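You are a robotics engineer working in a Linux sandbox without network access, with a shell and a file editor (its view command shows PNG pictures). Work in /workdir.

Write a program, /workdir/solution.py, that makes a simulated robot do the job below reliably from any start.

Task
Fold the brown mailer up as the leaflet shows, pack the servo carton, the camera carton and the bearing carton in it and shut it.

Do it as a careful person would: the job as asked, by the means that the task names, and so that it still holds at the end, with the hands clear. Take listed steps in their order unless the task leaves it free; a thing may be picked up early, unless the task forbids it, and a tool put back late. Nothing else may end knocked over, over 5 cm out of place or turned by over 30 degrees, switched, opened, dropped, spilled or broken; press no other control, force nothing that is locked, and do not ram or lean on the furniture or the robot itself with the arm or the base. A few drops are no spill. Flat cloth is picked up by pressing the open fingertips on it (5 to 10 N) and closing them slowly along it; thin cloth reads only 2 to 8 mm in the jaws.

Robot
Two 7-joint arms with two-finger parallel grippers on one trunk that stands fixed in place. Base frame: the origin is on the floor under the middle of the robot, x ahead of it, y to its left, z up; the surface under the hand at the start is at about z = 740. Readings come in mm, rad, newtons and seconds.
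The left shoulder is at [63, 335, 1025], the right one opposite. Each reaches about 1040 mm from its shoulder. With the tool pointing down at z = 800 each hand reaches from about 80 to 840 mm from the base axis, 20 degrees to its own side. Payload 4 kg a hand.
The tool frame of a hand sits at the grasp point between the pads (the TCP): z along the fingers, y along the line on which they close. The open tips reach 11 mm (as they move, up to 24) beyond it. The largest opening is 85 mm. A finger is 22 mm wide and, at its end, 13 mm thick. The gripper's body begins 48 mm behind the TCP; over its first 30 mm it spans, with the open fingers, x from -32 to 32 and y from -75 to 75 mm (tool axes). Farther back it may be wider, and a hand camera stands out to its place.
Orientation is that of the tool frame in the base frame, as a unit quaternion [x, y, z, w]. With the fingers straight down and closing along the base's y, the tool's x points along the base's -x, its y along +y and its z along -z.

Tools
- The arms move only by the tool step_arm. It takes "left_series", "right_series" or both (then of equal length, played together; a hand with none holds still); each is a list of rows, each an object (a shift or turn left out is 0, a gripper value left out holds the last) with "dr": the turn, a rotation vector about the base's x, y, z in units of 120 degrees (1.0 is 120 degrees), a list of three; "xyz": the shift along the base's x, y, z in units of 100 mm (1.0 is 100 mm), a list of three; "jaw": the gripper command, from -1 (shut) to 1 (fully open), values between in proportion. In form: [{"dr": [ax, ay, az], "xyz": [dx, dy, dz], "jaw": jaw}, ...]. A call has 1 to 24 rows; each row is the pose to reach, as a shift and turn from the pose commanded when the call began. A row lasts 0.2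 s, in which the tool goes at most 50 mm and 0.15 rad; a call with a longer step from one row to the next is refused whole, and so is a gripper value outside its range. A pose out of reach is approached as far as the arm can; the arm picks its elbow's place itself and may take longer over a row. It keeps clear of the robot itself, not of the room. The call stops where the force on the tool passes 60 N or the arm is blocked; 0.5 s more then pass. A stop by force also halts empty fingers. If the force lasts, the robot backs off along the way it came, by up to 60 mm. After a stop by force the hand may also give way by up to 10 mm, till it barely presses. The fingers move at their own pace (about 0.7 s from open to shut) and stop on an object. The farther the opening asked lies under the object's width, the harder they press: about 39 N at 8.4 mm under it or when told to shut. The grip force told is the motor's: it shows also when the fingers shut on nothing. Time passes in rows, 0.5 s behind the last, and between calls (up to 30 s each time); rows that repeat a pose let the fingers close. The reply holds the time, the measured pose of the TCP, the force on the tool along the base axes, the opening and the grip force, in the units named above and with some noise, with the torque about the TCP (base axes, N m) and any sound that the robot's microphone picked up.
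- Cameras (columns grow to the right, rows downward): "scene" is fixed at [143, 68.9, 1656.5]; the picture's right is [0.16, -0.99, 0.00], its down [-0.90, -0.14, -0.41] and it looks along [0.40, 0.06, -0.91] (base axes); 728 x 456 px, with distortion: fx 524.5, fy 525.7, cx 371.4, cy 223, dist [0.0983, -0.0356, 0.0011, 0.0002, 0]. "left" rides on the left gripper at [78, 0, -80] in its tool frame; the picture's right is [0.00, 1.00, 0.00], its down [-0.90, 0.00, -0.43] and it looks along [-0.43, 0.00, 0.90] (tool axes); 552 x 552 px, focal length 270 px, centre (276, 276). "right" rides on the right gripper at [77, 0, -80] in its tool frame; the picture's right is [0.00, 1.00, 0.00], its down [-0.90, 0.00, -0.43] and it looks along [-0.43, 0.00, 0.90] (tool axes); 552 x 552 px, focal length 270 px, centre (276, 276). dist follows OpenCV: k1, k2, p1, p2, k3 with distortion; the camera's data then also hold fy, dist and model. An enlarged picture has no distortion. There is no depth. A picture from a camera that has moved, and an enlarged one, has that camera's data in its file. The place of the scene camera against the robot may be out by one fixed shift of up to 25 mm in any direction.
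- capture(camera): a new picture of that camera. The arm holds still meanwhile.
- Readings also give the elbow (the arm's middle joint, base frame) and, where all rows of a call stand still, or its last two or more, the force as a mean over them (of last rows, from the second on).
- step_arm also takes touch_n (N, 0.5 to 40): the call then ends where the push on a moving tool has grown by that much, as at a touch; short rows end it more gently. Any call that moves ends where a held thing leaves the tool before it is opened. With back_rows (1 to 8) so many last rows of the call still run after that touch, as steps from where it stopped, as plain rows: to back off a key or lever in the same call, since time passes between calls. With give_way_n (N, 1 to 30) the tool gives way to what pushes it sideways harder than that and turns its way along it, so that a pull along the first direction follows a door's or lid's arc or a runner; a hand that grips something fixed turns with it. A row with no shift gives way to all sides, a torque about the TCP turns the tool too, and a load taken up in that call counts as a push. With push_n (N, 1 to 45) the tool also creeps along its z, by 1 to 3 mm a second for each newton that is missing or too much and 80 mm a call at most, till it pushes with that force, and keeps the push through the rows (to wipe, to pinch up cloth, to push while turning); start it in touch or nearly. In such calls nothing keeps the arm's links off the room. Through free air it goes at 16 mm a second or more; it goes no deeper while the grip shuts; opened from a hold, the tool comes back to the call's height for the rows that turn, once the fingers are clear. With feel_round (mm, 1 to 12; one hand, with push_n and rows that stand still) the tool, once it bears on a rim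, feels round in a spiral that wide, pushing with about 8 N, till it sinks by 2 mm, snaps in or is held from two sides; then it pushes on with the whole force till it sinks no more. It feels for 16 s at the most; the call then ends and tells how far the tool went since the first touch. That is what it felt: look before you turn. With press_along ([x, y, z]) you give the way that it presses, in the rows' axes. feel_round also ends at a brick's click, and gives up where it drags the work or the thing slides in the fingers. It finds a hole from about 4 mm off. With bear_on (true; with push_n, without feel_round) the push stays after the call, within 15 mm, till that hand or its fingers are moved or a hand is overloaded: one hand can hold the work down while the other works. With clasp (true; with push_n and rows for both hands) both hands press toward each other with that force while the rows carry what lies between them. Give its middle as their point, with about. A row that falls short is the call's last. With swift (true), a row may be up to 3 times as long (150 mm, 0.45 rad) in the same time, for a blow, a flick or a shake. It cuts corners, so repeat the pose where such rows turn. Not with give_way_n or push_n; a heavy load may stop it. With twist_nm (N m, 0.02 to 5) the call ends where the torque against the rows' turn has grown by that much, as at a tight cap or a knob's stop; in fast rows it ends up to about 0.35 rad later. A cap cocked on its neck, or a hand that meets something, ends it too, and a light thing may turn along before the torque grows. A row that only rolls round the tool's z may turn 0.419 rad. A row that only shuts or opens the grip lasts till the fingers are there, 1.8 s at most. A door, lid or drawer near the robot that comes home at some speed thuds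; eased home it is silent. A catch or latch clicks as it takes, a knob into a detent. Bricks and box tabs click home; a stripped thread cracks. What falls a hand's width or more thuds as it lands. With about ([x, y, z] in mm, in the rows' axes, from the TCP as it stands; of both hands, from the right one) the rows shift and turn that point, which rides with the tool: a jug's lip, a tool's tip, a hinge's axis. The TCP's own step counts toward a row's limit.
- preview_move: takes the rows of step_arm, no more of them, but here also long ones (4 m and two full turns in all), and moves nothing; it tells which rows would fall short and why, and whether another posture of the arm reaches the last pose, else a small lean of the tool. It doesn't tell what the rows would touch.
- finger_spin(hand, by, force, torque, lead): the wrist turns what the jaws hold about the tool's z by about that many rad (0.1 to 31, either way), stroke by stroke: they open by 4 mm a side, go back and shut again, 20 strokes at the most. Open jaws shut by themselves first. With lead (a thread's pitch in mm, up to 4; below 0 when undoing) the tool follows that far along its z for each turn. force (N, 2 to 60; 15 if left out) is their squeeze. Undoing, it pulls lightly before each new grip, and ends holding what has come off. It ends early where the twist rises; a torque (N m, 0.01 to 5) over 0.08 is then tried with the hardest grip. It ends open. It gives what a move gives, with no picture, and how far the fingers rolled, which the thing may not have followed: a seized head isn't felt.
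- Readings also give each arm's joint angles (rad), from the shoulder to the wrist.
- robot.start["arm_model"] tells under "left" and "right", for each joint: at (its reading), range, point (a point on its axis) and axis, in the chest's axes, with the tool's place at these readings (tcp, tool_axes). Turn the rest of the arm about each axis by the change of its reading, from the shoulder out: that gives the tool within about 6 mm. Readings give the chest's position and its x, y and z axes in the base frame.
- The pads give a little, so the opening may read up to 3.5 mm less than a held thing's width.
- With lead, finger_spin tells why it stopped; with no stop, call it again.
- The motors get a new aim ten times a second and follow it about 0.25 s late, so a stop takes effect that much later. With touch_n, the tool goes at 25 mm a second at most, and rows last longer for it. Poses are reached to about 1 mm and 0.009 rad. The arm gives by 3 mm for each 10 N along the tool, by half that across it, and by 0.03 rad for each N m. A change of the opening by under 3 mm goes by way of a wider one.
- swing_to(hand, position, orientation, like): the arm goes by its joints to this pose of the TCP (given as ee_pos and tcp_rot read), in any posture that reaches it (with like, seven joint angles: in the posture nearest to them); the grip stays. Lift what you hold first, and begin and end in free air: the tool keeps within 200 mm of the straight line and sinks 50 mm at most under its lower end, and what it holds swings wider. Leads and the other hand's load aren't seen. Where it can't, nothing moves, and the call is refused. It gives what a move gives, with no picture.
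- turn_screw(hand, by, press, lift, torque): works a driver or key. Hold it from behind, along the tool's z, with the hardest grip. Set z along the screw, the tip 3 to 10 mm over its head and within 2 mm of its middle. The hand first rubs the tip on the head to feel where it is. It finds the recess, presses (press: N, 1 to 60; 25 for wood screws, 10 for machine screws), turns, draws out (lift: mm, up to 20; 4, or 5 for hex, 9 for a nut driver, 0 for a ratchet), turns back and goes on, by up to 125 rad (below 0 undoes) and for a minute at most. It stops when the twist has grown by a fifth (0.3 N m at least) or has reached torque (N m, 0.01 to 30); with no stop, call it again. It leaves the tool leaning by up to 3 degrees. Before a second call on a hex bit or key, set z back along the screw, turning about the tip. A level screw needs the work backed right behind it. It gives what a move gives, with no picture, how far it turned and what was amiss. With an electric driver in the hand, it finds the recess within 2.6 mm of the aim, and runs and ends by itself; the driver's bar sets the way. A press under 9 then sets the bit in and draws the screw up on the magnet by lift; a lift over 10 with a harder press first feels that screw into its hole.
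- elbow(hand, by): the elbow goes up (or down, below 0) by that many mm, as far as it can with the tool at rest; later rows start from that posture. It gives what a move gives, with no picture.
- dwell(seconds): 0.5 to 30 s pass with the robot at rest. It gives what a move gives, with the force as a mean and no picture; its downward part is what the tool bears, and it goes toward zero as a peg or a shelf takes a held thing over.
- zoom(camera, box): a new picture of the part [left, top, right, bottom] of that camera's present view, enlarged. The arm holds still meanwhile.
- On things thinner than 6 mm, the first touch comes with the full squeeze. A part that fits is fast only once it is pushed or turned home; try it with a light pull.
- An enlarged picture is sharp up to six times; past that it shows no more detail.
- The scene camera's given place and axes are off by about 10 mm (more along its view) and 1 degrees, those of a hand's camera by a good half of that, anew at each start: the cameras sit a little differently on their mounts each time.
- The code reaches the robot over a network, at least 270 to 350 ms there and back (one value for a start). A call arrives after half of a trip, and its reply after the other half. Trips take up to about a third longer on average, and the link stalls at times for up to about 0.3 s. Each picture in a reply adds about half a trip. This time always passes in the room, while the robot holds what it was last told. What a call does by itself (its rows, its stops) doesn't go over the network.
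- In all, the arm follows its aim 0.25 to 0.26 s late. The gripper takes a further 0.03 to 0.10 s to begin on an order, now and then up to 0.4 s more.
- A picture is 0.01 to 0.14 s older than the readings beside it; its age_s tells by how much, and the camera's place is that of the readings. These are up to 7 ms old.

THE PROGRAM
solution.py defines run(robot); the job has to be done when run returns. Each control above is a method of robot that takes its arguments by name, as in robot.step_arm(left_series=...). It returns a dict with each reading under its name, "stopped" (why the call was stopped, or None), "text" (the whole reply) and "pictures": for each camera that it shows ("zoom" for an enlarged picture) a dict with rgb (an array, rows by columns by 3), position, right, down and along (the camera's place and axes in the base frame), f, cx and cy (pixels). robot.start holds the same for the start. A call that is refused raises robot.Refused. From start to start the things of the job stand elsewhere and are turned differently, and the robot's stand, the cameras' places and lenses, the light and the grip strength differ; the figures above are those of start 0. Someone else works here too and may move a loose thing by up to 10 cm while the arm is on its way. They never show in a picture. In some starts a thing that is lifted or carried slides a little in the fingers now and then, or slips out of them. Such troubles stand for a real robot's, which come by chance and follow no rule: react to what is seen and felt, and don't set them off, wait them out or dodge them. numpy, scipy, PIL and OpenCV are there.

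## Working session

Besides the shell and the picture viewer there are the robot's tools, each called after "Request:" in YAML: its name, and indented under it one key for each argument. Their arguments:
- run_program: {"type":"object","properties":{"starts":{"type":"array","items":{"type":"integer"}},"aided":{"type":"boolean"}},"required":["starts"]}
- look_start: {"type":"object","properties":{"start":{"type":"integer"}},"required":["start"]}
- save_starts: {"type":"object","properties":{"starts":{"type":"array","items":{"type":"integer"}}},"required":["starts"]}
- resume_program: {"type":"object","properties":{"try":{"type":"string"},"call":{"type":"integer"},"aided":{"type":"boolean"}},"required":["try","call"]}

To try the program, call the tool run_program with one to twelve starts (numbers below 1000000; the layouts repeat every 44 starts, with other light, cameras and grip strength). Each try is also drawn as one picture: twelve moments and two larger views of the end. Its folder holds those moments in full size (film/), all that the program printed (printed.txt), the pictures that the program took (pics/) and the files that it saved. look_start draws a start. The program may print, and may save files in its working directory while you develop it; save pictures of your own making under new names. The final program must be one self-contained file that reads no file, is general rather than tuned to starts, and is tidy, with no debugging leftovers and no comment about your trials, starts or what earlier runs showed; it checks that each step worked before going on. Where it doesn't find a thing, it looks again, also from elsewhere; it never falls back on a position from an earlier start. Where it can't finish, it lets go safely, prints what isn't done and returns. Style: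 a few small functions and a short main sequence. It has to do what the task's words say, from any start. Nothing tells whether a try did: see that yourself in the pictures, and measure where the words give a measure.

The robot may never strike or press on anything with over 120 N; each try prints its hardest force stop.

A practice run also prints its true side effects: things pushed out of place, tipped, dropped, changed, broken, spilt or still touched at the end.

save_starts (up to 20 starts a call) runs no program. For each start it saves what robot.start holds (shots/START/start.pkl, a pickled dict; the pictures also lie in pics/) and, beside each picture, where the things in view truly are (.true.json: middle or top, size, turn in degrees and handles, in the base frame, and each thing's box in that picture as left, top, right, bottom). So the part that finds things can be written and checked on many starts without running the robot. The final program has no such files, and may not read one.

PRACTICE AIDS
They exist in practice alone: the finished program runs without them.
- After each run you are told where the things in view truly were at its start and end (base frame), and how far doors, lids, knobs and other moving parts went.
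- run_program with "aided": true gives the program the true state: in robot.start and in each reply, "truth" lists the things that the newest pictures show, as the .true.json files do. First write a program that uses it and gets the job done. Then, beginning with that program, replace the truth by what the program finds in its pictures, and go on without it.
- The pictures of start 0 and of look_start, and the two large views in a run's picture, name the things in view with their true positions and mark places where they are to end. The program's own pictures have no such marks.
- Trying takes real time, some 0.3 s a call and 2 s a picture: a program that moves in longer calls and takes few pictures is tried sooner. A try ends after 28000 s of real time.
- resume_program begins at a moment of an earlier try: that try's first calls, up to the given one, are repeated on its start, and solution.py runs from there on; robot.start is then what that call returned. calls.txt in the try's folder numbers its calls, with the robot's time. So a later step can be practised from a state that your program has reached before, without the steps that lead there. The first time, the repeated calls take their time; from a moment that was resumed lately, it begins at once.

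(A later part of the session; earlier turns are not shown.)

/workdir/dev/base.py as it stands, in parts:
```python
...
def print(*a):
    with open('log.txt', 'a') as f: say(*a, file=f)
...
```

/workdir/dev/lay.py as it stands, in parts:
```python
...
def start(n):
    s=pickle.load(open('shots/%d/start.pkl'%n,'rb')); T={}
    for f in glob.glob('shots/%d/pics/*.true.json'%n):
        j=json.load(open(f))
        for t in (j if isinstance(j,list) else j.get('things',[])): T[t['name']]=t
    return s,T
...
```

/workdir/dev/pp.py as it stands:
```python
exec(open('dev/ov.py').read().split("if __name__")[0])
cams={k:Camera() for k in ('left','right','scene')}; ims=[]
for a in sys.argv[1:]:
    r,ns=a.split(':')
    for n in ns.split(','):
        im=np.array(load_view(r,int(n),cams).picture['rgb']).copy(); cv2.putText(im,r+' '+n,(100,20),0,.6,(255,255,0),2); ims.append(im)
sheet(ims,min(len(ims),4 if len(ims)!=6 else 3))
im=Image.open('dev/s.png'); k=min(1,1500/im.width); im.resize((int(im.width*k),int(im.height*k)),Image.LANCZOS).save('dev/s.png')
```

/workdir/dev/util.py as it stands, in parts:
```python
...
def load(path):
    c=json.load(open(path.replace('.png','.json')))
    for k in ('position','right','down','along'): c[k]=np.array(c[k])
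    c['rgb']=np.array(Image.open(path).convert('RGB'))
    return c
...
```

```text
truly, parts that move: brown mailer left lid wing turns from 90 (shut) to 0 (open) degrees: 0 at the start, 0 to 166.9 on the way, 92.6 at the end; brown mailer left back ear turns from 90 (shut) to 0 (open) degrees: 0 at the start, -1 to 150.4 on the way, 90.2 at the end; brown mailer lid turns from 90 (shut) to 0 (open) degrees: -0 at the start, -1.8 to 91.8 on the way, 91.7 at the end; brown mailer left outer wall turns from 90 (shut) to 0 (open) degrees: -0 at the start, -0.1 to 90.5 on the way, 89.6 at the end; brown mailer left wall top turns from 90 (shut) to 0 (open) degrees: -0 at the start, -2.5 to 88.1 on the way, 85.2 at the end; brown mailer back wall turns from 90 (shut) to 0 (open) degrees: -0 at the start, -0.1 to 141.5 on the way, 90.1 at the end; brown mailer left inner wall turns from 90 (shut) to 0 (open) degrees: -0 at the start, -0 to 127.2 on the way, 94.1 at the end; brown mailer tuck flap turns from 90 (shut) to 0 (open) degrees: -0 at the start, -34.7 to 116.5 on the way, 87.9 at the end
The mailer is folded, packed and shut.

start 108: the program ran to its end; ended at 1340 s after 620 calls; force stops 0; side effects: none; picture: runs/075_start108/film.png
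truly, at the start (base frame, mm): brown mailer middle [353.0, 103.0, 741.0], turned -56.0 degrees; servo carton middle [520.0, -96.0, 750.0], turned -19.0 degrees; brown mailer inside top [356.0, 105.0, 742.0], turned -56.0 degrees; camera carton middle [569.0, -3.0, 748.0], turned 44.0 degrees; bearing carton middle [298.0, -78.0, 748.0], turned 167.0 degrees; brown mailer lid middle [487.0, 193.0, 741.0], turned to -0.0 degrees (shut 90.0, open 0.0); brown mailer tuck flap middle [551.0, 236.0, 741.0], turned to -0.0 degrees (shut 90.0, open 0.0); brown mailer left lid wing middle [432.0, 276.0, 741.0], turned to 0.0 degrees (shut 90.0, open 0.0); brown mailer back wall middle [421.0, 148.0, 741.0], turned to -0.0 degrees (shut 90.0, open 0.0); brown mailer right lid wing middle [543.0, 110.0, 741.0], turned to 0.0 degrees (shut 90.0, open 0.0); brown mailer left back ear middle [360.0, 236.0, 741.0], turned to 0.0 degrees (shut 90.0, open 0.0); leaflet middle [735.0, 215.0, 873.0], turned -94.0 degrees; brown mailer right back ear middle [479.0, 59.0, 741.0], turned to 0.0 degrees (shut 90.0, open 0.0); blue plug middle [478.0, -335.0, 745.0], turned -90.0 degrees; brown mailer left outer wall middle [288.0, 200.0, 741.0], turned to -0.0 degrees (shut 90.0, open 0.0); brown mailer right inner wall middle [455.0, -49.0, 741.0], turned to -0.0 degrees (shut 90.0, open 0.0)
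truly, at the end (base frame, mm): brown mailer middle [466.0, 127.0, 741.0], turned -83.0 degrees; pin cap middle [360.0, 468.0, 752.0], turned 90.0 degrees; gear arm middle [360.0, 545.0, 757.0], turned -90.0 degrees; brown mailer right wall top middle [476.0, 43.0, 802.0], turned to 88.8 degrees (shut 90.0, open 0.0); pin cap middle [295.0, 468.0, 752.0], turned 90.0 degrees; claw link middle [295.0, 545.0, 757.0], turned -90.0 degrees; parts board middle [410.0, 520.0, 747.0], turned -90.0 degrees; gear cover middle [488.0, 478.0, 756.0], turned -90.0 degrees; right claw finger middle [482.0, 562.0, 764.0], turned -90.0 degrees; brown mailer right lid wing middle [477.0, 51.0, 778.0], turned to 90.2 degrees (shut 90.0, open 0.0); brown mailer right outer wall middle [476.0, 41.0, 772.0], turned to 89.5 degrees (shut 90.0, open 0.0); brown mailer right inner wall middle [475.0, 47.0, 772.0], turned to 90.5 degrees (shut 90.0, open 0.0); brown mailer lid middle [467.0, 127.0, 800.0], turned to 92.0 degrees (shut 90.0, open 0.0); brown mailer tuck flap middle [418.0, 121.0, 772.0], turned to 87.5 degrees (shut 90.0, open 0.0); brown mailer front wall middle [415.0, 121.0, 771.0], turned to 91.0 degrees (shut 90.0, open 0.0); brown mailer left wall top middle [455.0, 211.0, 802.0], turned to 84.8 degrees (shut 90.0, open 0.0)
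truly, parts that move: brown mailer lid turns from 90 (shut) to 0 (open) degrees: -0 at the start, -1.1 to 92.1 on the way, 92 at the end; brown mailer tuck flap turns from 90 (shut) to 0 (open) degrees: -0 at the start, -36 to 117.4 on the way, 87.5 at the end; brown mailer left lid wing turns from 90 (shut) to 0 (open) degrees: 0 at the start, 0 to 164.4 on the way, 90.9 at the end; brown mailer back wall turns from 90 (shut) to 0 (open) degrees: -0 at the start, -0.1 to 92.4 on the way, 89.4 at the end; brown mailer right lid wing turns from 90 (shut) to 0 (open) degrees: 0 at the start, 0 to 163.5 on the way, 90.2 at the end; brown mailer left back ear turns from 90 (shut) to 0 (open) degrees: 0 at the start, -1 to 152 on the way, 90.2 at the end; brown mailer right back ear turns from 90 (shut) to 0 (open) degrees: 0 at the start, -7.3 to 149 on the way, 89.4 at the end; brown mailer left outer wall turns from 90 (shut) to 0 (open) degrees: -0 at the start, -0 to 90.5 on the way, 89.6 at the end
The mailer is folded, packed and shut.

start 109: the program ran to its end; ended at 1237 s after 574 calls; force stops 0; side effects: none; picture: runs/075_start109/film.png
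truly, at the start (base frame, mm): brown mailer middle [456.0, 126.0, 741.0], turned -92.0 degrees; servo carton middle [515.0, -161.0, 750.0], turned 57.0 degrees; brown mailer inside top [460.0, 126.0, 742.0], turned -92.0 degrees; camera carton middle [593.0, -195.0, 748.0], turned -164.0 degrees; bearing carton middle [414.0, -190.0, 748.0], turned 55.0 degrees; brown mailer left back ear middle [539.0, 231.0, 741.0], turned to 0.0 degrees (shut 90.0, open 0.0); brown mailer left outer wall middle [459.0, 244.0, 741.0], turned to -0.0 degrees (shut 90.0, open 0.0); brown mailer left wall top middle [460.0, 277.0, 741.0], turned to -0.0 degrees (shut 90.0, open 0.0); brown mailer back wall middle [538.0, 124.0, 741.0], turned to -0.0 degrees (shut 90.0, open 0.0); brown mailer left inner wall middle [461.0, 309.0, 741.0], turned to -0.0 degrees (shut 90.0, open 0.0); brown mailer left lid wing middle [621.0, 221.0, 741.0], turned to 0.0 degrees (shut 90.0, open 0.0); brown mailer left front ear middle [379.0, 235.0, 741.0], turned to -0.0 degrees (shut 90.0, open 0.0); brown mailer lid middle [618.0, 122.0, 741.0], turned to -0.0 degrees (shut 90.0, open 0.0); brown mailer front wall middle [375.0, 128.0, 741.0], turned to 0.0 degrees (shut 90.0, open 0.0); brown mailer right back ear middle [533.0, 18.0, 741.0], turned to 0.0 degrees (shut 90.0, open 0.0); brown mailer right outer wall middle [453.0, 9.0, 741.0], turned to -0.0 degrees (shut 90.0, open 0.0)
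truly, at the end (base frame, mm): brown mailer middle [472.0, 139.0, 741.0], turned -78.0 degrees; claw link middle [395.0, 495.0, 757.0], turned -90.0 degrees; pin cap middle [395.0, 418.0, 752.0], turned 90.0 degrees; gear arm middle [460.0, 495.0, 757.0], turned -90.0 degrees; pin cap middle [460.0, 418.0, 752.0], turned 90.0 degrees; brown mailer right wall top middle [489.0, 57.0, 802.0], turned to 84.9 degrees (shut 90.0, open 0.0); brown mailer right front ear middle [461.0, 51.0, 770.0], turned to 89.4 degrees (shut 90.0, open 0.0); parts board middle [510.0, 470.0, 747.0], turned -90.0 degrees; brown mailer right lid wing middle [488.0, 64.0, 778.0], turned to 91.3 degrees (shut 90.0, open 0.0); brown mailer right outer wall middle [490.0, 54.0, 772.0], turned to 89.6 degrees (shut 90.0, open 0.0); brown mailer right inner wall middle [489.0, 60.0, 773.0], turned to 94.4 degrees (shut 90.0, open 0.0); brown mailer left wall top middle [455.0, 222.0, 802.0], turned to 87.1 degrees (shut 90.0, open 0.0); brown mailer lid middle [472.0, 139.0, 801.0], turned to 90.1 degrees (shut 90.0, open 0.0); right claw finger middle [582.0, 512.0, 764.0], turned -90.0 degrees; brown mailer tuck flap middle [424.0, 129.0, 773.0], turned to 89.5 degrees (shut 90.0, open 0.0); brown mailer front wall middle [422.0, 129.0, 771.0], turned to 89.2 degrees (shut 90.0, open 0.0)
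truly, parts that move: brown mailer left back ear turns from 90 (shut) to 0 (open) degrees: 0 at the start, -0.9 to 152.2 on the way, 91.2 at the end; brown mailer left outer wall turns from 90 (shut) to 0 (open) degrees: -0 at the start, -0 to 90.5 on the way, 89.6 at the end; brown mailer left wall top turns from 90 (shut) to 0 (open) degrees: -0 at the start, -3.7 to 88.5 on the way, 87.1 at the end; brown mailer back wall turns from 90 (shut) to 0 (open) degrees: -0 at the start, -0.1 to 92.4 on the way, 91.2 at the end; brown mailer left inner wall turns from 90 (shut) to 0 (open) degrees: -0 at the start, -0 to 126.8 on the way, 92.2 at the end; brown mailer left lid wing turns from 90 (shut) to 0 (open) degrees: 0 at the start, 0 to 163.3 on the way, 91 at the end; brown mailer left front ear turns from 90 (shut) to 0 (open) degrees: -0 at the start, -9.1 to 149.3 on the way, 89.4 at the end; brown mailer lid turns from 90 (shut) to 0 (open) degrees: -0 at the start, -0.1 to 90.3 on the way, 90.1 at the end
The mailer is folded, packed and shut.

start 110: the program ran to its end; ended at 1339 s after 624 calls; force stops 0; side effects: none; picture: runs/075_start110/film.png
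truly, at the start (base frame, mm): brown mailer middle [537.0, 191.0, 741.0], turned -138.0 degrees; servo carton middle [454.0, -123.0, 750.0], turned 54.0 degrees; brown mailer inside top [539.0, 188.0, 742.0], turned -138.0 degrees; camera carton middle [741.0, -168.0, 748.0], turned 144.0 degrees; bearing carton middle [658.0, -143.0, 748.0], turned 157.0 degrees; brown mailer front wall middle [483.0, 252.0, 741.0], turned to 0.0 degrees (shut 90.0, open 0.0); brown mailer right front ear middle [404.0, 180.0, 741.0], turned to -0.0 degrees (shut 90.0, open 0.0); brown mailer left front ear middle [563.0, 321.0, 741.0], turned to -0.0 degrees (shut 90.0, open 0.0); brown mailer right outer wall middle [449.0, 113.0, 741.0], turned to -0.0 degrees (shut 90.0, open 0.0); brown mailer back wall middle [591.0, 130.0, 741.0], turned to -0.0 degrees (shut 90.0, open 0.0); brown mailer left outer wall middle [625.0, 269.0, 741.0], turned to -0.0 degrees (shut 90.0, open 0.0); brown mailer right lid wing middle [570.0, 4.0, 741.0], turned to 0.0 degrees (shut 90.0, open 0.0); brown mailer right wall top middle [424.0, 91.0, 741.0], turned to -0.0 degrees (shut 90.0, open 0.0); brown mailer right back ear middle [510.0, 60.0, 741.0], turned to 0.0 degrees (shut 90.0, open 0.0); brown mailer left wall top middle [649.0, 291.0, 741.0], turned to -0.0 degrees (shut 90.0, open 0.0); pin cap middle [510.0, 418.0, 752.0], turned 90.0 degrees
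truly, at the end (base frame, mm): brown mailer middle [472.0, 143.0, 741.0], turned -78.0 degrees; claw link middle [445.0, 495.0, 757.0], turned -90.0 degrees; pin cap middle [445.0, 418.0, 752.0], turned 90.0 degrees; brown mailer right wall top middle [489.0, 61.0, 802.0], turned to 84.7 degrees (shut 90.0, open 0.0); gear arm middle [510.0, 495.0, 757.0], turned -90.0 degrees; pin cap middle [510.0, 418.0, 752.0], turned 90.0 degrees; brown mailer right front ear middle [461.0, 55.0, 770.0], turned to 89.4 degrees (shut 90.0, open 0.0); brown mailer right lid wing middle [488.0, 68.0, 779.0], turned to 91.4 degrees (shut 90.0, open 0.0); brown mailer right outer wall middle [490.0, 58.0, 772.0], turned to 89.6 degrees (shut 90.0, open 0.0); brown mailer right inner wall middle [488.0, 64.0, 773.0], turned to 94.6 degrees (shut 90.0, open 0.0); brown mailer left wall top middle [454.0, 226.0, 802.0], turned to 84.1 degrees (shut 90.0, open 0.0); parts board middle [560.0, 470.0, 747.0], turned -90.0 degrees; brown mailer lid middle [473.0, 144.0, 801.0], turned to 90.5 degrees (shut 90.0, open 0.0); brown mailer tuck flap middle [424.0, 133.0, 773.0], turned to 89.1 degrees (shut 90.0, open 0.0); brown mailer front wall middle [422.0, 133.0, 771.0], turned to 90.1 degrees (shut 90.0, open 0.0); brown mailer left outer wall middle [454.0, 229.0, 772.0], turned to 89.6 degrees (shut 90.0, open 0.0)
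truly, parts that move: brown mailer front wall turns from 90 (shut) to 0 (open) degrees: 0 at the start, 0 to 144.4 on the way, 90.1 at the end; brown mailer right front ear turns from 90 (shut) to 0 (open) degrees: -0 at the start, -12.5 to 148 on the way, 89.4 at the end; brown mailer left front ear turns from 90 (shut) to 0 (open) degrees: -0 at the start, -12.5 to 152.8 on the way, 89.4 at the end; brown mailer right outer wall turns from 90 (shut) to 0 (open) degrees: -0 at the start, -2 to 90.5 on the way, 89.6 at the end; brown mailer back wall turns from 90 (shut) to 0 (open) degrees: -0 at the start, -0 to 92.4 on the way, 90.3 at the end; brown mailer left outer wall turns from 90 (shut) to 0 (open) degrees: -0 at the start, -0.1 to 90.5 on the way, 89.6 at the end; brown mailer right lid wing turns from 90 (shut) to 0 (open) degrees: 0 at the start, 0 to 163.9 on the way, 91.4 at the end; brown mailer right wall top turns from 90 (shut) to 0 (open) degrees: -0 at the start, -3.6 to 90 on the way, 84.7 at the end
put_in: the servo carton is not in the fingers
The mailer is folded, packed and shut.

start 112: the program ran to its end; ended at 1291 s after 617 calls; force stops 0; side effects: none; picture: runs/075_start112/film.png
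truly, at the start (base frame, mm): brown mailer middle [450.0, 177.0, 741.0], turned -29.0 degrees; servo carton middle [425.0, -64.0, 750.0], turned -123.0 degrees; brown mailer inside top [452.0, 180.0, 742.0], turned -29.0 degrees; camera carton middle [518.0, -21.0, 748.0], turned 20.0 degrees; bearing carton middle [596.0, -4.0, 748.0], turned 157.0 degrees; brown mailer lid middle [529.0, 318.0, 741.0], turned to -0.0 degrees (shut 90.0, open 0.0); brown mailer tuck flap middle [566.0, 385.0, 741.0], turned to -0.0 degrees (shut 90.0, open 0.0); brown mailer back wall middle [490.0, 248.0, 741.0], turned to -0.0 degrees (shut 90.0, open 0.0); brown mailer right lid wing middle [616.0, 270.0, 741.0], turned to 0.0 degrees (shut 90.0, open 0.0); brown mailer left lid wing middle [442.0, 367.0, 741.0], turned to 0.0 degrees (shut 90.0, open 0.0); gear cover middle [538.0, 478.0, 756.0], turned -90.0 degrees; brown mailer right back ear middle [582.0, 195.0, 741.0], turned to 0.0 degrees (shut 90.0, open 0.0); brown mailer left back ear middle [396.0, 299.0, 741.0], turned to 0.0 degrees (shut 90.0, open 0.0); pin cap middle [410.0, 468.0, 752.0], turned 90.0 degrees; leaflet middle [799.0, 230.0, 873.0], turned -99.0 degrees; parts board middle [460.0, 520.0, 747.0], turned -90.0 degrees
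truly, at the end (base frame, mm): brown mailer middle [475.0, 140.0, 741.0], turned -78.0 degrees; pin cap middle [410.0, 468.0, 752.0], turned 90.0 degrees; brown mailer right wall top middle [492.0, 58.0, 802.0], turned to 85.6 degrees (shut 90.0, open 0.0); parts board middle [460.0, 520.0, 747.0], turned -90.0 degrees; brown mailer right front ear middle [464.0, 52.0, 770.0], turned to 89.5 degrees (shut 90.0, open 0.0); gear cover middle [538.0, 478.0, 756.0], turned -90.0 degrees; brown mailer right outer wall middle [492.0, 55.0, 772.0], turned to 89.6 degrees (shut 90.0, open 0.0); brown mailer right lid wing middle [492.0, 65.0, 778.0], turned to 90.8 degrees (shut 90.0, open 0.0); brown mailer right inner wall middle [491.0, 61.0, 773.0], turned to 93.7 degrees (shut 90.0, open 0.0); brown mailer left wall top middle [458.0, 223.0, 802.0], turned to 83.7 degrees (shut 90.0, open 0.0); brown mailer lid middle [476.0, 141.0, 800.0], turned to 92.5 degrees (shut 90.0, open 0.0); brown mailer front wall middle [425.0, 130.0, 771.0], turned to 90.8 degrees (shut 90.0, open 0.0); brown mailer tuck flap middle [427.0, 130.0, 771.0], turned to 87.0 degrees (shut 90.0, open 0.0); brown mailer left outer wall middle [457.0, 226.0, 772.0], turned to 89.6 degrees (shut 90.0, open 0.0); brown mailer left front ear middle [430.0, 217.0, 770.0], turned to 89.5 degrees (shut 90.0, open 0.0); brown mailer left inner wall middle [458.0, 220.0, 773.0], turned to 95.6 degrees (shut 90.0, open 0.0)
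truly, parts that move: brown mailer lid turns from 90 (shut) to 0 (open) degrees: -0 at the start, -0 to 92.6 on the way, 92.5 at the end; brown mailer tuck flap turns from 90 (shut) to 0 (open) degrees: -0 at the start, -36.2 to 117.5 on the way, 87 at the end; brown mailer back wall turns from 90 (shut) to 0 (open) degrees: -0 at the start, -0.1 to 92.4 on the way, 89.6 at the end; brown mailer right lid wing turns from 90 (shut) to 0 (open) degrees: 0 at the start, 0 to 165 on the way, 90.8 at the end; brown mailer left lid wing turns from 90 (shut) to 0 (open) degrees: 0 at the start, 0 to 164 on the way, 91.3 at the end; brown mailer right back ear turns from 90 (shut) to 0 (open) degrees: 0 at the start, -7.2 to 149.6 on the way, 89.5 at the end; brown mailer left back ear turns from 90 (shut) to 0 (open) degrees: 0 at the start, -1 to 152.3 on the way, 91.1 at the end; brown mailer right front ear turns from 90 (shut) to 0 (open) degrees: -0 at the start, -10.8 to 148.8 on the way, 89.5 at the end
The mailer is folded, packed and shut.

start 113: the program ran to its end; ended at 1331 s after 622 calls; force stops 1, the hardest at 60 N; side effects: none; picture: runs/075_start113/film.png
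truly, at the start (base frame, mm): brown mailer middle [302.0, 108.0, 741.0], turned -85.0 degrees; servo carton middle [496.0, -80.0, 750.0], turned -127.0 degrees; brown mailer inside top [306.0, 108.0, 742.0], turned -85.0 degrees; camera carton middle [649.0, -53.0, 748.0], turned -156.0 degrees; bearing carton middle [369.0, -140.0, 748.0], turned 177.0 degrees; brown mailer left lid wing middle [454.0, 222.0, 741.0], turned to 0.0 degrees (shut 90.0, open 0.0); brown mailer left back ear middle [372.0, 222.0, 741.0], turned to 0.0 degrees (shut 90.0, open 0.0); brown mailer lid middle [463.0, 123.0, 741.0], turned to -0.0 degrees (shut 90.0, open 0.0); brown mailer back wall middle [384.0, 116.0, 741.0], turned to -0.0 degrees (shut 90.0, open 0.0); brown mailer right inner wall middle [320.0, -74.0, 741.0], turned to -0.0 degrees (shut 90.0, open 0.0); brown mailer right wall top middle [317.0, -42.0, 741.0], turned to -0.0 degrees (shut 90.0, open 0.0); brown mailer right back ear middle [392.0, 9.0, 741.0], turned to 0.0 degrees (shut 90.0, open 0.0); brown mailer tuck flap middle [540.0, 131.0, 741.0], turned to -0.0 degrees (shut 90.0, open 0.0); brown mailer left outer wall middle [291.0, 225.0, 741.0], turned to -0.0 degrees (shut 90.0, open 0.0); brown mailer right lid wing middle [473.0, 24.0, 741.0], turned to 0.0 degrees (shut 90.0, open 0.0); brown mailer left wall top middle [288.0, 258.0, 741.0], turned to -0.0 degrees (shut 90.0, open 0.0)
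truly, at the end (base frame, mm): brown mailer middle [478.0, 148.0, 741.0], turned -79.0 degrees; parts board middle [410.0, 520.0, 747.0], turned -90.0 degrees; gear cover middle [488.0, 478.0, 756.0], turned -90.0 degrees; brown mailer right wall top middle [494.0, 65.0, 802.0], turned to 87.7 degrees (shut 90.0, open 0.0); brown mailer right front ear middle [465.0, 60.0, 770.0], turned to 89.4 degrees (shut 90.0, open 0.0); brown mailer right outer wall middle [494.0, 63.0, 772.0], turned to 89.6 degrees (shut 90.0, open 0.0); brown mailer right lid wing middle [493.0, 73.0, 777.0], turned to 89.9 degrees (shut 90.0, open 0.0); brown mailer right inner wall middle [493.0, 69.0, 773.0], turned to 91.6 degrees (shut 90.0, open 0.0); brown mailer left wall top middle [462.0, 231.0, 802.0], turned to 83.4 degrees (shut 90.0, open 0.0); brown mailer lid middle [478.0, 148.0, 800.0], turned to 91.5 degrees (shut 90.0, open 0.0); brown mailer front wall middle [427.0, 139.0, 771.0], turned to 89.8 degrees (shut 90.0, open 0.0); brown mailer tuck flap middle [430.0, 139.0, 771.0], turned to 88.0 degrees (shut 90.0, open 0.0); brown mailer left outer wall middle [461.0, 234.0, 772.0], turned to 89.6 degrees (shut 90.0, open 0.0); brown mailer left front ear middle [433.0, 226.0, 770.0], turned to 89.4 degrees (shut 90.0, open 0.0); brown mailer left inner wall middle [462.0, 228.0, 773.0], turned to 95.9 degrees (shut 90.0, open 0.0); blue plug middle [479.0, -335.0, 745.0], turned -90.0 degrees
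truly, parts that move: brown mailer left lid wing turns from 90 (shut) to 0 (open) degrees: 0 at the start, 0 to 163.5 on the way, 90.1 at the end; brown mailer left back ear turns from 90 (shut) to 0 (open) degrees: 0 at the start, -0.9 to 146.5 on the way, 91.1 at the end; brown mailer lid turns from 90 (shut) to 0 (open) degrees: -0 at the start, -0.4 to 91.6 on the way, 91.5 at the end; brown mailer back wall turns from 90 (shut) to 0 (open) degrees: -0 at the start, -0.1 to 92.4 on the way, 90.6 at the end; brown mailer right inner wall turns from 90 (shut) to 0 (open) degrees: -0 at the start, -0 to 124.3 on the way, 91.6 at the end; brown mailer right wall top turns from 90 (shut) to 0 (open) degrees: -0 at the start, -3 to 90.2 on the way, 87.7 at the end; brown mailer right back ear turns from 90 (shut) to 0 (open) degrees: 0 at the start, -7.4 to 147.8 on the way, 89.5 at the end; brown mailer tuck flap turns from 90 (shut) to 0 (open) degrees: -0 at the start, -36.1 to 115.8 on the way, 88 at the end
The mailer is folded, packed and shut.

start 114: the program ran to its end; ended at 1307 s after 604 calls; force stops 0; side effects: none; picture: runs/075_start114/film.png
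truly, at the start (base frame, mm): brown mailer middle [368.0, 125.0, 741.0], turned -93.0 degrees; servo carton middle [448.0, -94.0, 750.0], turned -163.0 degrees; brown mailer inside top [372.0, 125.0, 742.0], turned -93.0 degrees; camera carton middle [378.0, -174.0, 748.0], turned 153.0 degrees; bearing carton middle [570.0, -103.0, 748.0], turned -156.0 degrees; brown mailer left lid wing middle [536.0, 215.0, 741.0], turned to 0.0 degrees (shut 90.0, open 0.0); brown mailer left back ear middle [455.0, 227.0, 741.0], turned to 0.0 degrees (shut 90.0, open 0.0); brown mailer lid middle [530.0, 115.0, 741.0], turned to -0.0 degrees (shut 90.0, open 0.0); brown mailer back wall middle [450.0, 120.0, 741.0], turned to -0.0 degrees (shut 90.0, open 0.0); brown mailer left outer wall middle [375.0, 242.0, 741.0], turned to -0.0 degrees (shut 90.0, open 0.0); blue plug middle [478.0, -385.0, 745.0], turned -90.0 degrees; brown mailer left wall top middle [377.0, 275.0, 741.0], turned to -0.0 degrees (shut 90.0, open 0.0); brown mailer tuck flap middle [606.0, 111.0, 741.0], turned to -0.0 degrees (shut 90.0, open 0.0); brown mailer left inner wall middle [379.0, 308.0, 741.0], turned to -0.0 degrees (shut 90.0, open 0.0); leaflet middle [751.0, 146.0, 873.0], turned -95.0 degrees; blue plug middle [478.0, -445.0, 745.0], turned -90.0 degrees
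truly, at the end (base frame, mm): brown mailer middle [465.0, 128.0, 741.0], turned -79.0 degrees; gear arm middle [360.0, 495.0, 757.0], turned -90.0 degrees; pin cap middle [360.0, 418.0, 752.0], turned 90.0 degrees; claw link middle [295.0, 495.0, 757.0], turned -90.0 degrees; brown mailer right wall top middle [482.0, 45.0, 802.0], turned to 85.4 degrees (shut 90.0, open 0.0); parts board middle [410.0, 470.0, 747.0], turned -90.0 degrees; pin cap middle [295.0, 418.0, 752.0], turned 90.0 degrees; right claw finger middle [482.0, 512.0, 764.0], turned -90.0 degrees; gear cover middle [488.0, 428.0, 756.0], turned -90.0 degrees; brown mailer right front ear middle [453.0, 39.0, 770.0], turned to 89.4 degrees (shut 90.0, open 0.0); brown mailer right lid wing middle [481.0, 52.0, 778.0], turned to 91.1 degrees (shut 90.0, open 0.0); brown mailer right outer wall middle [482.0, 42.0, 772.0], turned to 89.6 degrees (shut 90.0, open 0.0); brown mailer right inner wall middle [481.0, 48.0, 773.0], turned to 93.9 degrees (shut 90.0, open 0.0); brown mailer lid middle [465.0, 128.0, 800.0], turned to 90.8 degrees (shut 90.0, open 0.0); brown mailer front wall middle [414.0, 117.0, 771.0], turned to 89.2 degrees (shut 90.0, open 0.0); brown mailer tuck flap middle [417.0, 118.0, 771.0], turned to 88.8 degrees (shut 90.0, open 0.0)
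truly, parts that move: brown mailer left lid wing turns from 90 (shut) to 0 (open) degrees: 0 at the start, 0 to 165.2 on the way, 91 at the end; brown mailer left back ear turns from 90 (shut) to 0 (open) degrees: 0 at the start, -1 to 147.8 on the way, 91.2 at the end; brown mailer lid turns from 90 (shut) to 0 (open) degrees: -0 at the start, -0.9 to 91.2 on the way, 90.8 at the end; brown mailer back wall turns from 90 (shut) to 0 (open) degrees: -0 at the start, -0.1 to 92.4 on the way, 91.2 at the end; brown mailer left outer wall turns from 90 (shut) to 0 (open) degrees: -0 at the start, -0.2 to 90.5 on the way, 89.6 at the end; brown mailer left wall top turns from 90 (shut) to 0 (open) degrees: -0 at the start, -2.9 to 88.3 on the way, 84.6 at the end; brown mailer tuck flap turns from 90 (shut) to 0 (open) degrees: -0 at the start, -35.5 to 114.9 on the way, 88.8 at the end; brown mailer left inner wall turns from 90 (shut) to 0 (open) degrees: -0 at the start, -0 to 124.4 on the way, 94.6 at the end
The mailer is folded, packed and shut.
```

```bash
cd /workdir; ls runs/075_start101 runs/075_start101/film; ls runs/075_start101/pics | tail -5; grep -n -i -E "thud|stopp|left the|held" runs/075_start101/calls.txt | cut -c1-200 | head -20; sed -n 440,470p runs/075_start101/calls.txt | cut -c1-160; cat dev/ov.py | head -50
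```

```text
runs/075_start101:
calls.txt
film
film.png
pics
printed.txt
solution.py

runs/075_start101/film:
00_0s.png
01_60s.png
02_112s.png
03_194s.png
04_305s.png
05_416s.png
06_529s.png
07_666s.png
08_816s.png
09_1001s.png
10_1147s.png
11_1295s.png
630_right.png
645_right.json
645_right.png
646_scene.json
646_scene.png
440 902.6 s step_arm
441 903.6 s step_arm
442 905.4 s step_arm
443 906.8 s step_arm
444 908.0 s step_arm
445 909.5 s step_arm
446 910.9 s step_arm
447 911.2 s capture
448 912.9 s step_arm
449 913.2 s capture
450 914.7 s step_arm
451 916.1 s step_arm
452 917.9 s step_arm
453 919.0 s step_arm
454 920.5 s step_arm
455 922.1 s step_arm
456 924.0 s step_arm
457 925.2 s step_arm
458 926.4 s step_arm
459 926.7 s capture
460 929.0 s step_arm
461 930.2 s step_arm
462 932.1 s step_arm
463 933.6 s step_arm
464 934.8 s step_arm
465 936.2 s step_arm
466 938.0 s step_arm
467 939.8 s step_arm
468 941.8 s swing_to
469 942.1 s capture
470 944.6 s step_arm
import sys,time,pickle,glob,os,json,zlib
exec(''.join(open(f).read() for f in sorted(glob.glob('dev/src/[abcd]_*.py'))))
from PIL import Image
np.set_printoptions(precision=1,suppress=True,linewidth=200)
def rundir(r): return sorted(glob.glob("runs/"+r.replace("_","_start")+("" if "_" in r else "*")))[0]
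def load_state(r,k):
    n,s=pickle.loads(zlib.decompress(open(rundir(r)+'/state%02d.pk'%k,'rb').read())); cams={}
    for name,(e,c) in s['cams'].items(): cams[name]=Camera(); cams[name].error,cams[name].cast=e,c
    m=Mailer(*s['m'][0],s['m'][1]); m.expected=s["m"][2]; return n,cams,m,s
def load_view(r,n,cams):
    caps=[int(l.split()[0]) for l in open(rundir(r)+'/calls.txt') if l.split()[-1] in('capture','zoom')]; fs=sorted(f for f in glob.glob(rundir(r)+'/pics/*.png') if '/000_' not in f); fs=dict(zip(caps[::-1],fs[::-1]))
    f=fs[n]; p=json.load(open(f[:-4]+'.json')); p['rgb']=np.array(Image.open(f).convert('RGB'))
    for k in ('position','right','down','along'): p[k]=np.array(p[k])
    return View(p,cams[f.split('_')[-1][:-4]])
def draw(v,m,reach=4,dim=True):
    im=np.array(v.picture['rgb']).copy(); k=v.kind
    if dim: im[k==0]=im[k==0]//2+np.uint8([0,30,0])
    f,way,seen,noise,n=match_edges(v,m,reach); px=v.project(place(m.rim(),m.spot))
    for p in px:
        if abs(p).max()<2000: cv2.circle(im,(int(round(p[0])),int(round(p[1]))),0,(255,255,255),-1)
    for p in px[f]: cv2.circle(im,(int(round(p[0])),int(round(p[1]))),1,(255,0,0),-1)
    return im
def sheet(ims,cols=3):
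    ims=[np.pad(i,((0,552-i.shape[0]),(0,0),(0,0)))[:,(i.shape[1]-552)//2:][:,:552] for i in ims]; ims+=[ims[0]*0]*(-len(ims)%cols)
    Image.fromarray(np.vstack([np.hstack(ims[k:k+cols]) for k in range(0,len(ims),cols)])).save('dev/s.png')
if __name__=='__main__':
    r=sys.argv[1]; ims=[]
    for a in sys.argv[2:]:
        n,k=map(int,a.split(':')); _,cams,m,s=load_state(r,k); v=load_view(r,n,cams); ims.append(draw(v,m))
    sheet(ims)
```

```bash
cd /workdir; cat > dev/chk.py <<'E'
"""chk RUN: the last look into the open box and the last look at the shut box, for each start."""
import sys,glob,json,cv2,numpy as np
from PIL import Image
tiles=[]
for d in sorted(glob.glob('/workdir/runs/%s_*'%sys.argv[1]),key=lambda d:int(d.split('start')[1])):
    fs=sorted(glob.glob(d+'/pics/*_right.png')); ps=[json.load(open(f[:-4]+'.json')) for f in fs]
    over=[f for f,p in zip(fs,ps) if p['position'][2]>1040 and p['along'][1]>.2][-1]
    a=np.array(Image.open(over).convert('RGB'))[150:370,165:415]; b=cv2.resize(np.array(Image.open(fs[-1]).convert('RGB'))[120:450,90:465],(250,220),interpolation=cv2.INTER_AREA)
    t=np.hstack([a,b]).copy(); t=np.uint8(255*(t/255)**.75); cv2.putText(t,d.split('start')[1],(4,18),0,.6,(255,255,0),2); tiles.append(t)
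tiles+=[tiles[0]*0]*(-len(tiles)%3)
Image.fromarray(np.vstack([np.hstack(tiles[k:k+3]) for k in range(0,len(tiles),3)])).save('/workdir/dev/s.png')
E
python3 dev/chk.py 075
```

```text
(no output)
```

View /workdir/dev/s.png

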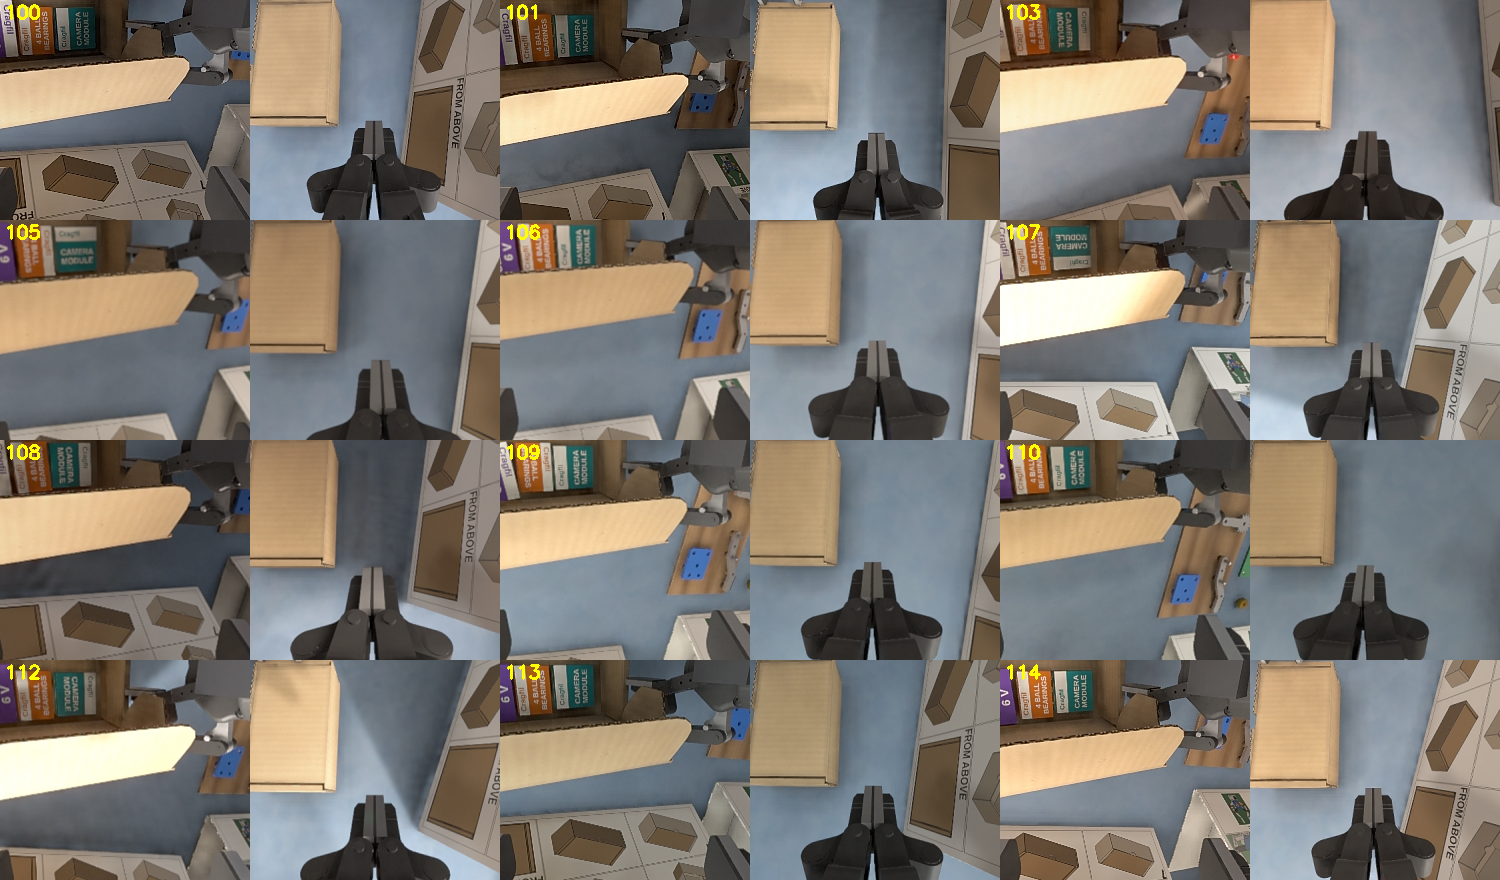

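```bash
cd /workdir; sed -i 's/\[150:370,165:415\]/[60:280,80:330]/; s/\[120:450,90:465\]/[60:390,0:375]/' dev/chk.py; for r in 101 110 106; do echo == $r; python3 - <<E
import glob,json,numpy as np
d='runs/075_start$r'
caps=[int(l.split()[0]) for l in open(d+'/calls.txt') if l.split()[-1] in('capture','zoom')]; fs=sorted(f for f in glob.glob(d+'/pics/*.png') if '/000_' not in f); fs=dict(zip(caps[::-1],fs[::-1]))
print(' '.join('%d%s%s'%(n,f.split('_')[-1][0],tuple(np.int32(json.load(open(f[:-4]+'.json'))['position']).tolist())) for n,f in sorted(fs.items()) if n>(340 if $r!=106 else 460) and n<(480 if $r!=106 else 560)).replace(', ',','))
E
done
```

```text
== 101
350r(283,91,907) 360r(464,81,1073) 362r(463,82,1073) 372r(466,80,1072) 376r(346,-131,901) 378r(343,-134,845) 388r(274,117,906) 398r(463,82,1073) 400r(465,81,1072) 410r(466,81,1074) 413r(460,-135,904) 415r(458,-137,845) 433r(440,-144,911) 435r(407,-91,858) 447r(419,-149,901) 449r(417,-160,845) 459r(277,104,907) 469r(464,82,1073) 474r(484,-66,911) 477r(494,-53,882)
== 110
361r(418,-107,983) 362s(280,-70,1702) 368r(451,-64,906) 370r(450,-64,850) 388r(440,-22,906) 390r(408,-58,906) 392r(406,-58,850) 402r(279,90,906) 412r(463,83,1073) 414r(464,82,1073) 424r(465,82,1072) 427r(636,-200,904) 429r(635,-199,844) 439r(273,115,906) 449r(463,83,1073) 451r(463,83,1073) 461r(464,83,1073) 464r(572,-106,897) 466r(571,-105,848) 476r(276,100,908)
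== 106
465r(485,-68,915) 468r(493,-55,883) 475l(552,263,1021) 484l(552,260,1019) 485s(337,45,1692) 501r(477,-71,914) 504r(488,-55,884) 511l(567,253,1021) 520l(567,252,1019) 521s(337,45,1692) 530l(418,349,914) 533l(431,338,882) 539r(467,84,1073) 554r(464,82,1073) 555s(337,45,1692) 558l(431,334,883)
```

```bash
cd /workdir; python3 dev/pp.py 075_101:415,433,435,447 075_110:370,388 075_106:475,484
```

```text
(no output)
```

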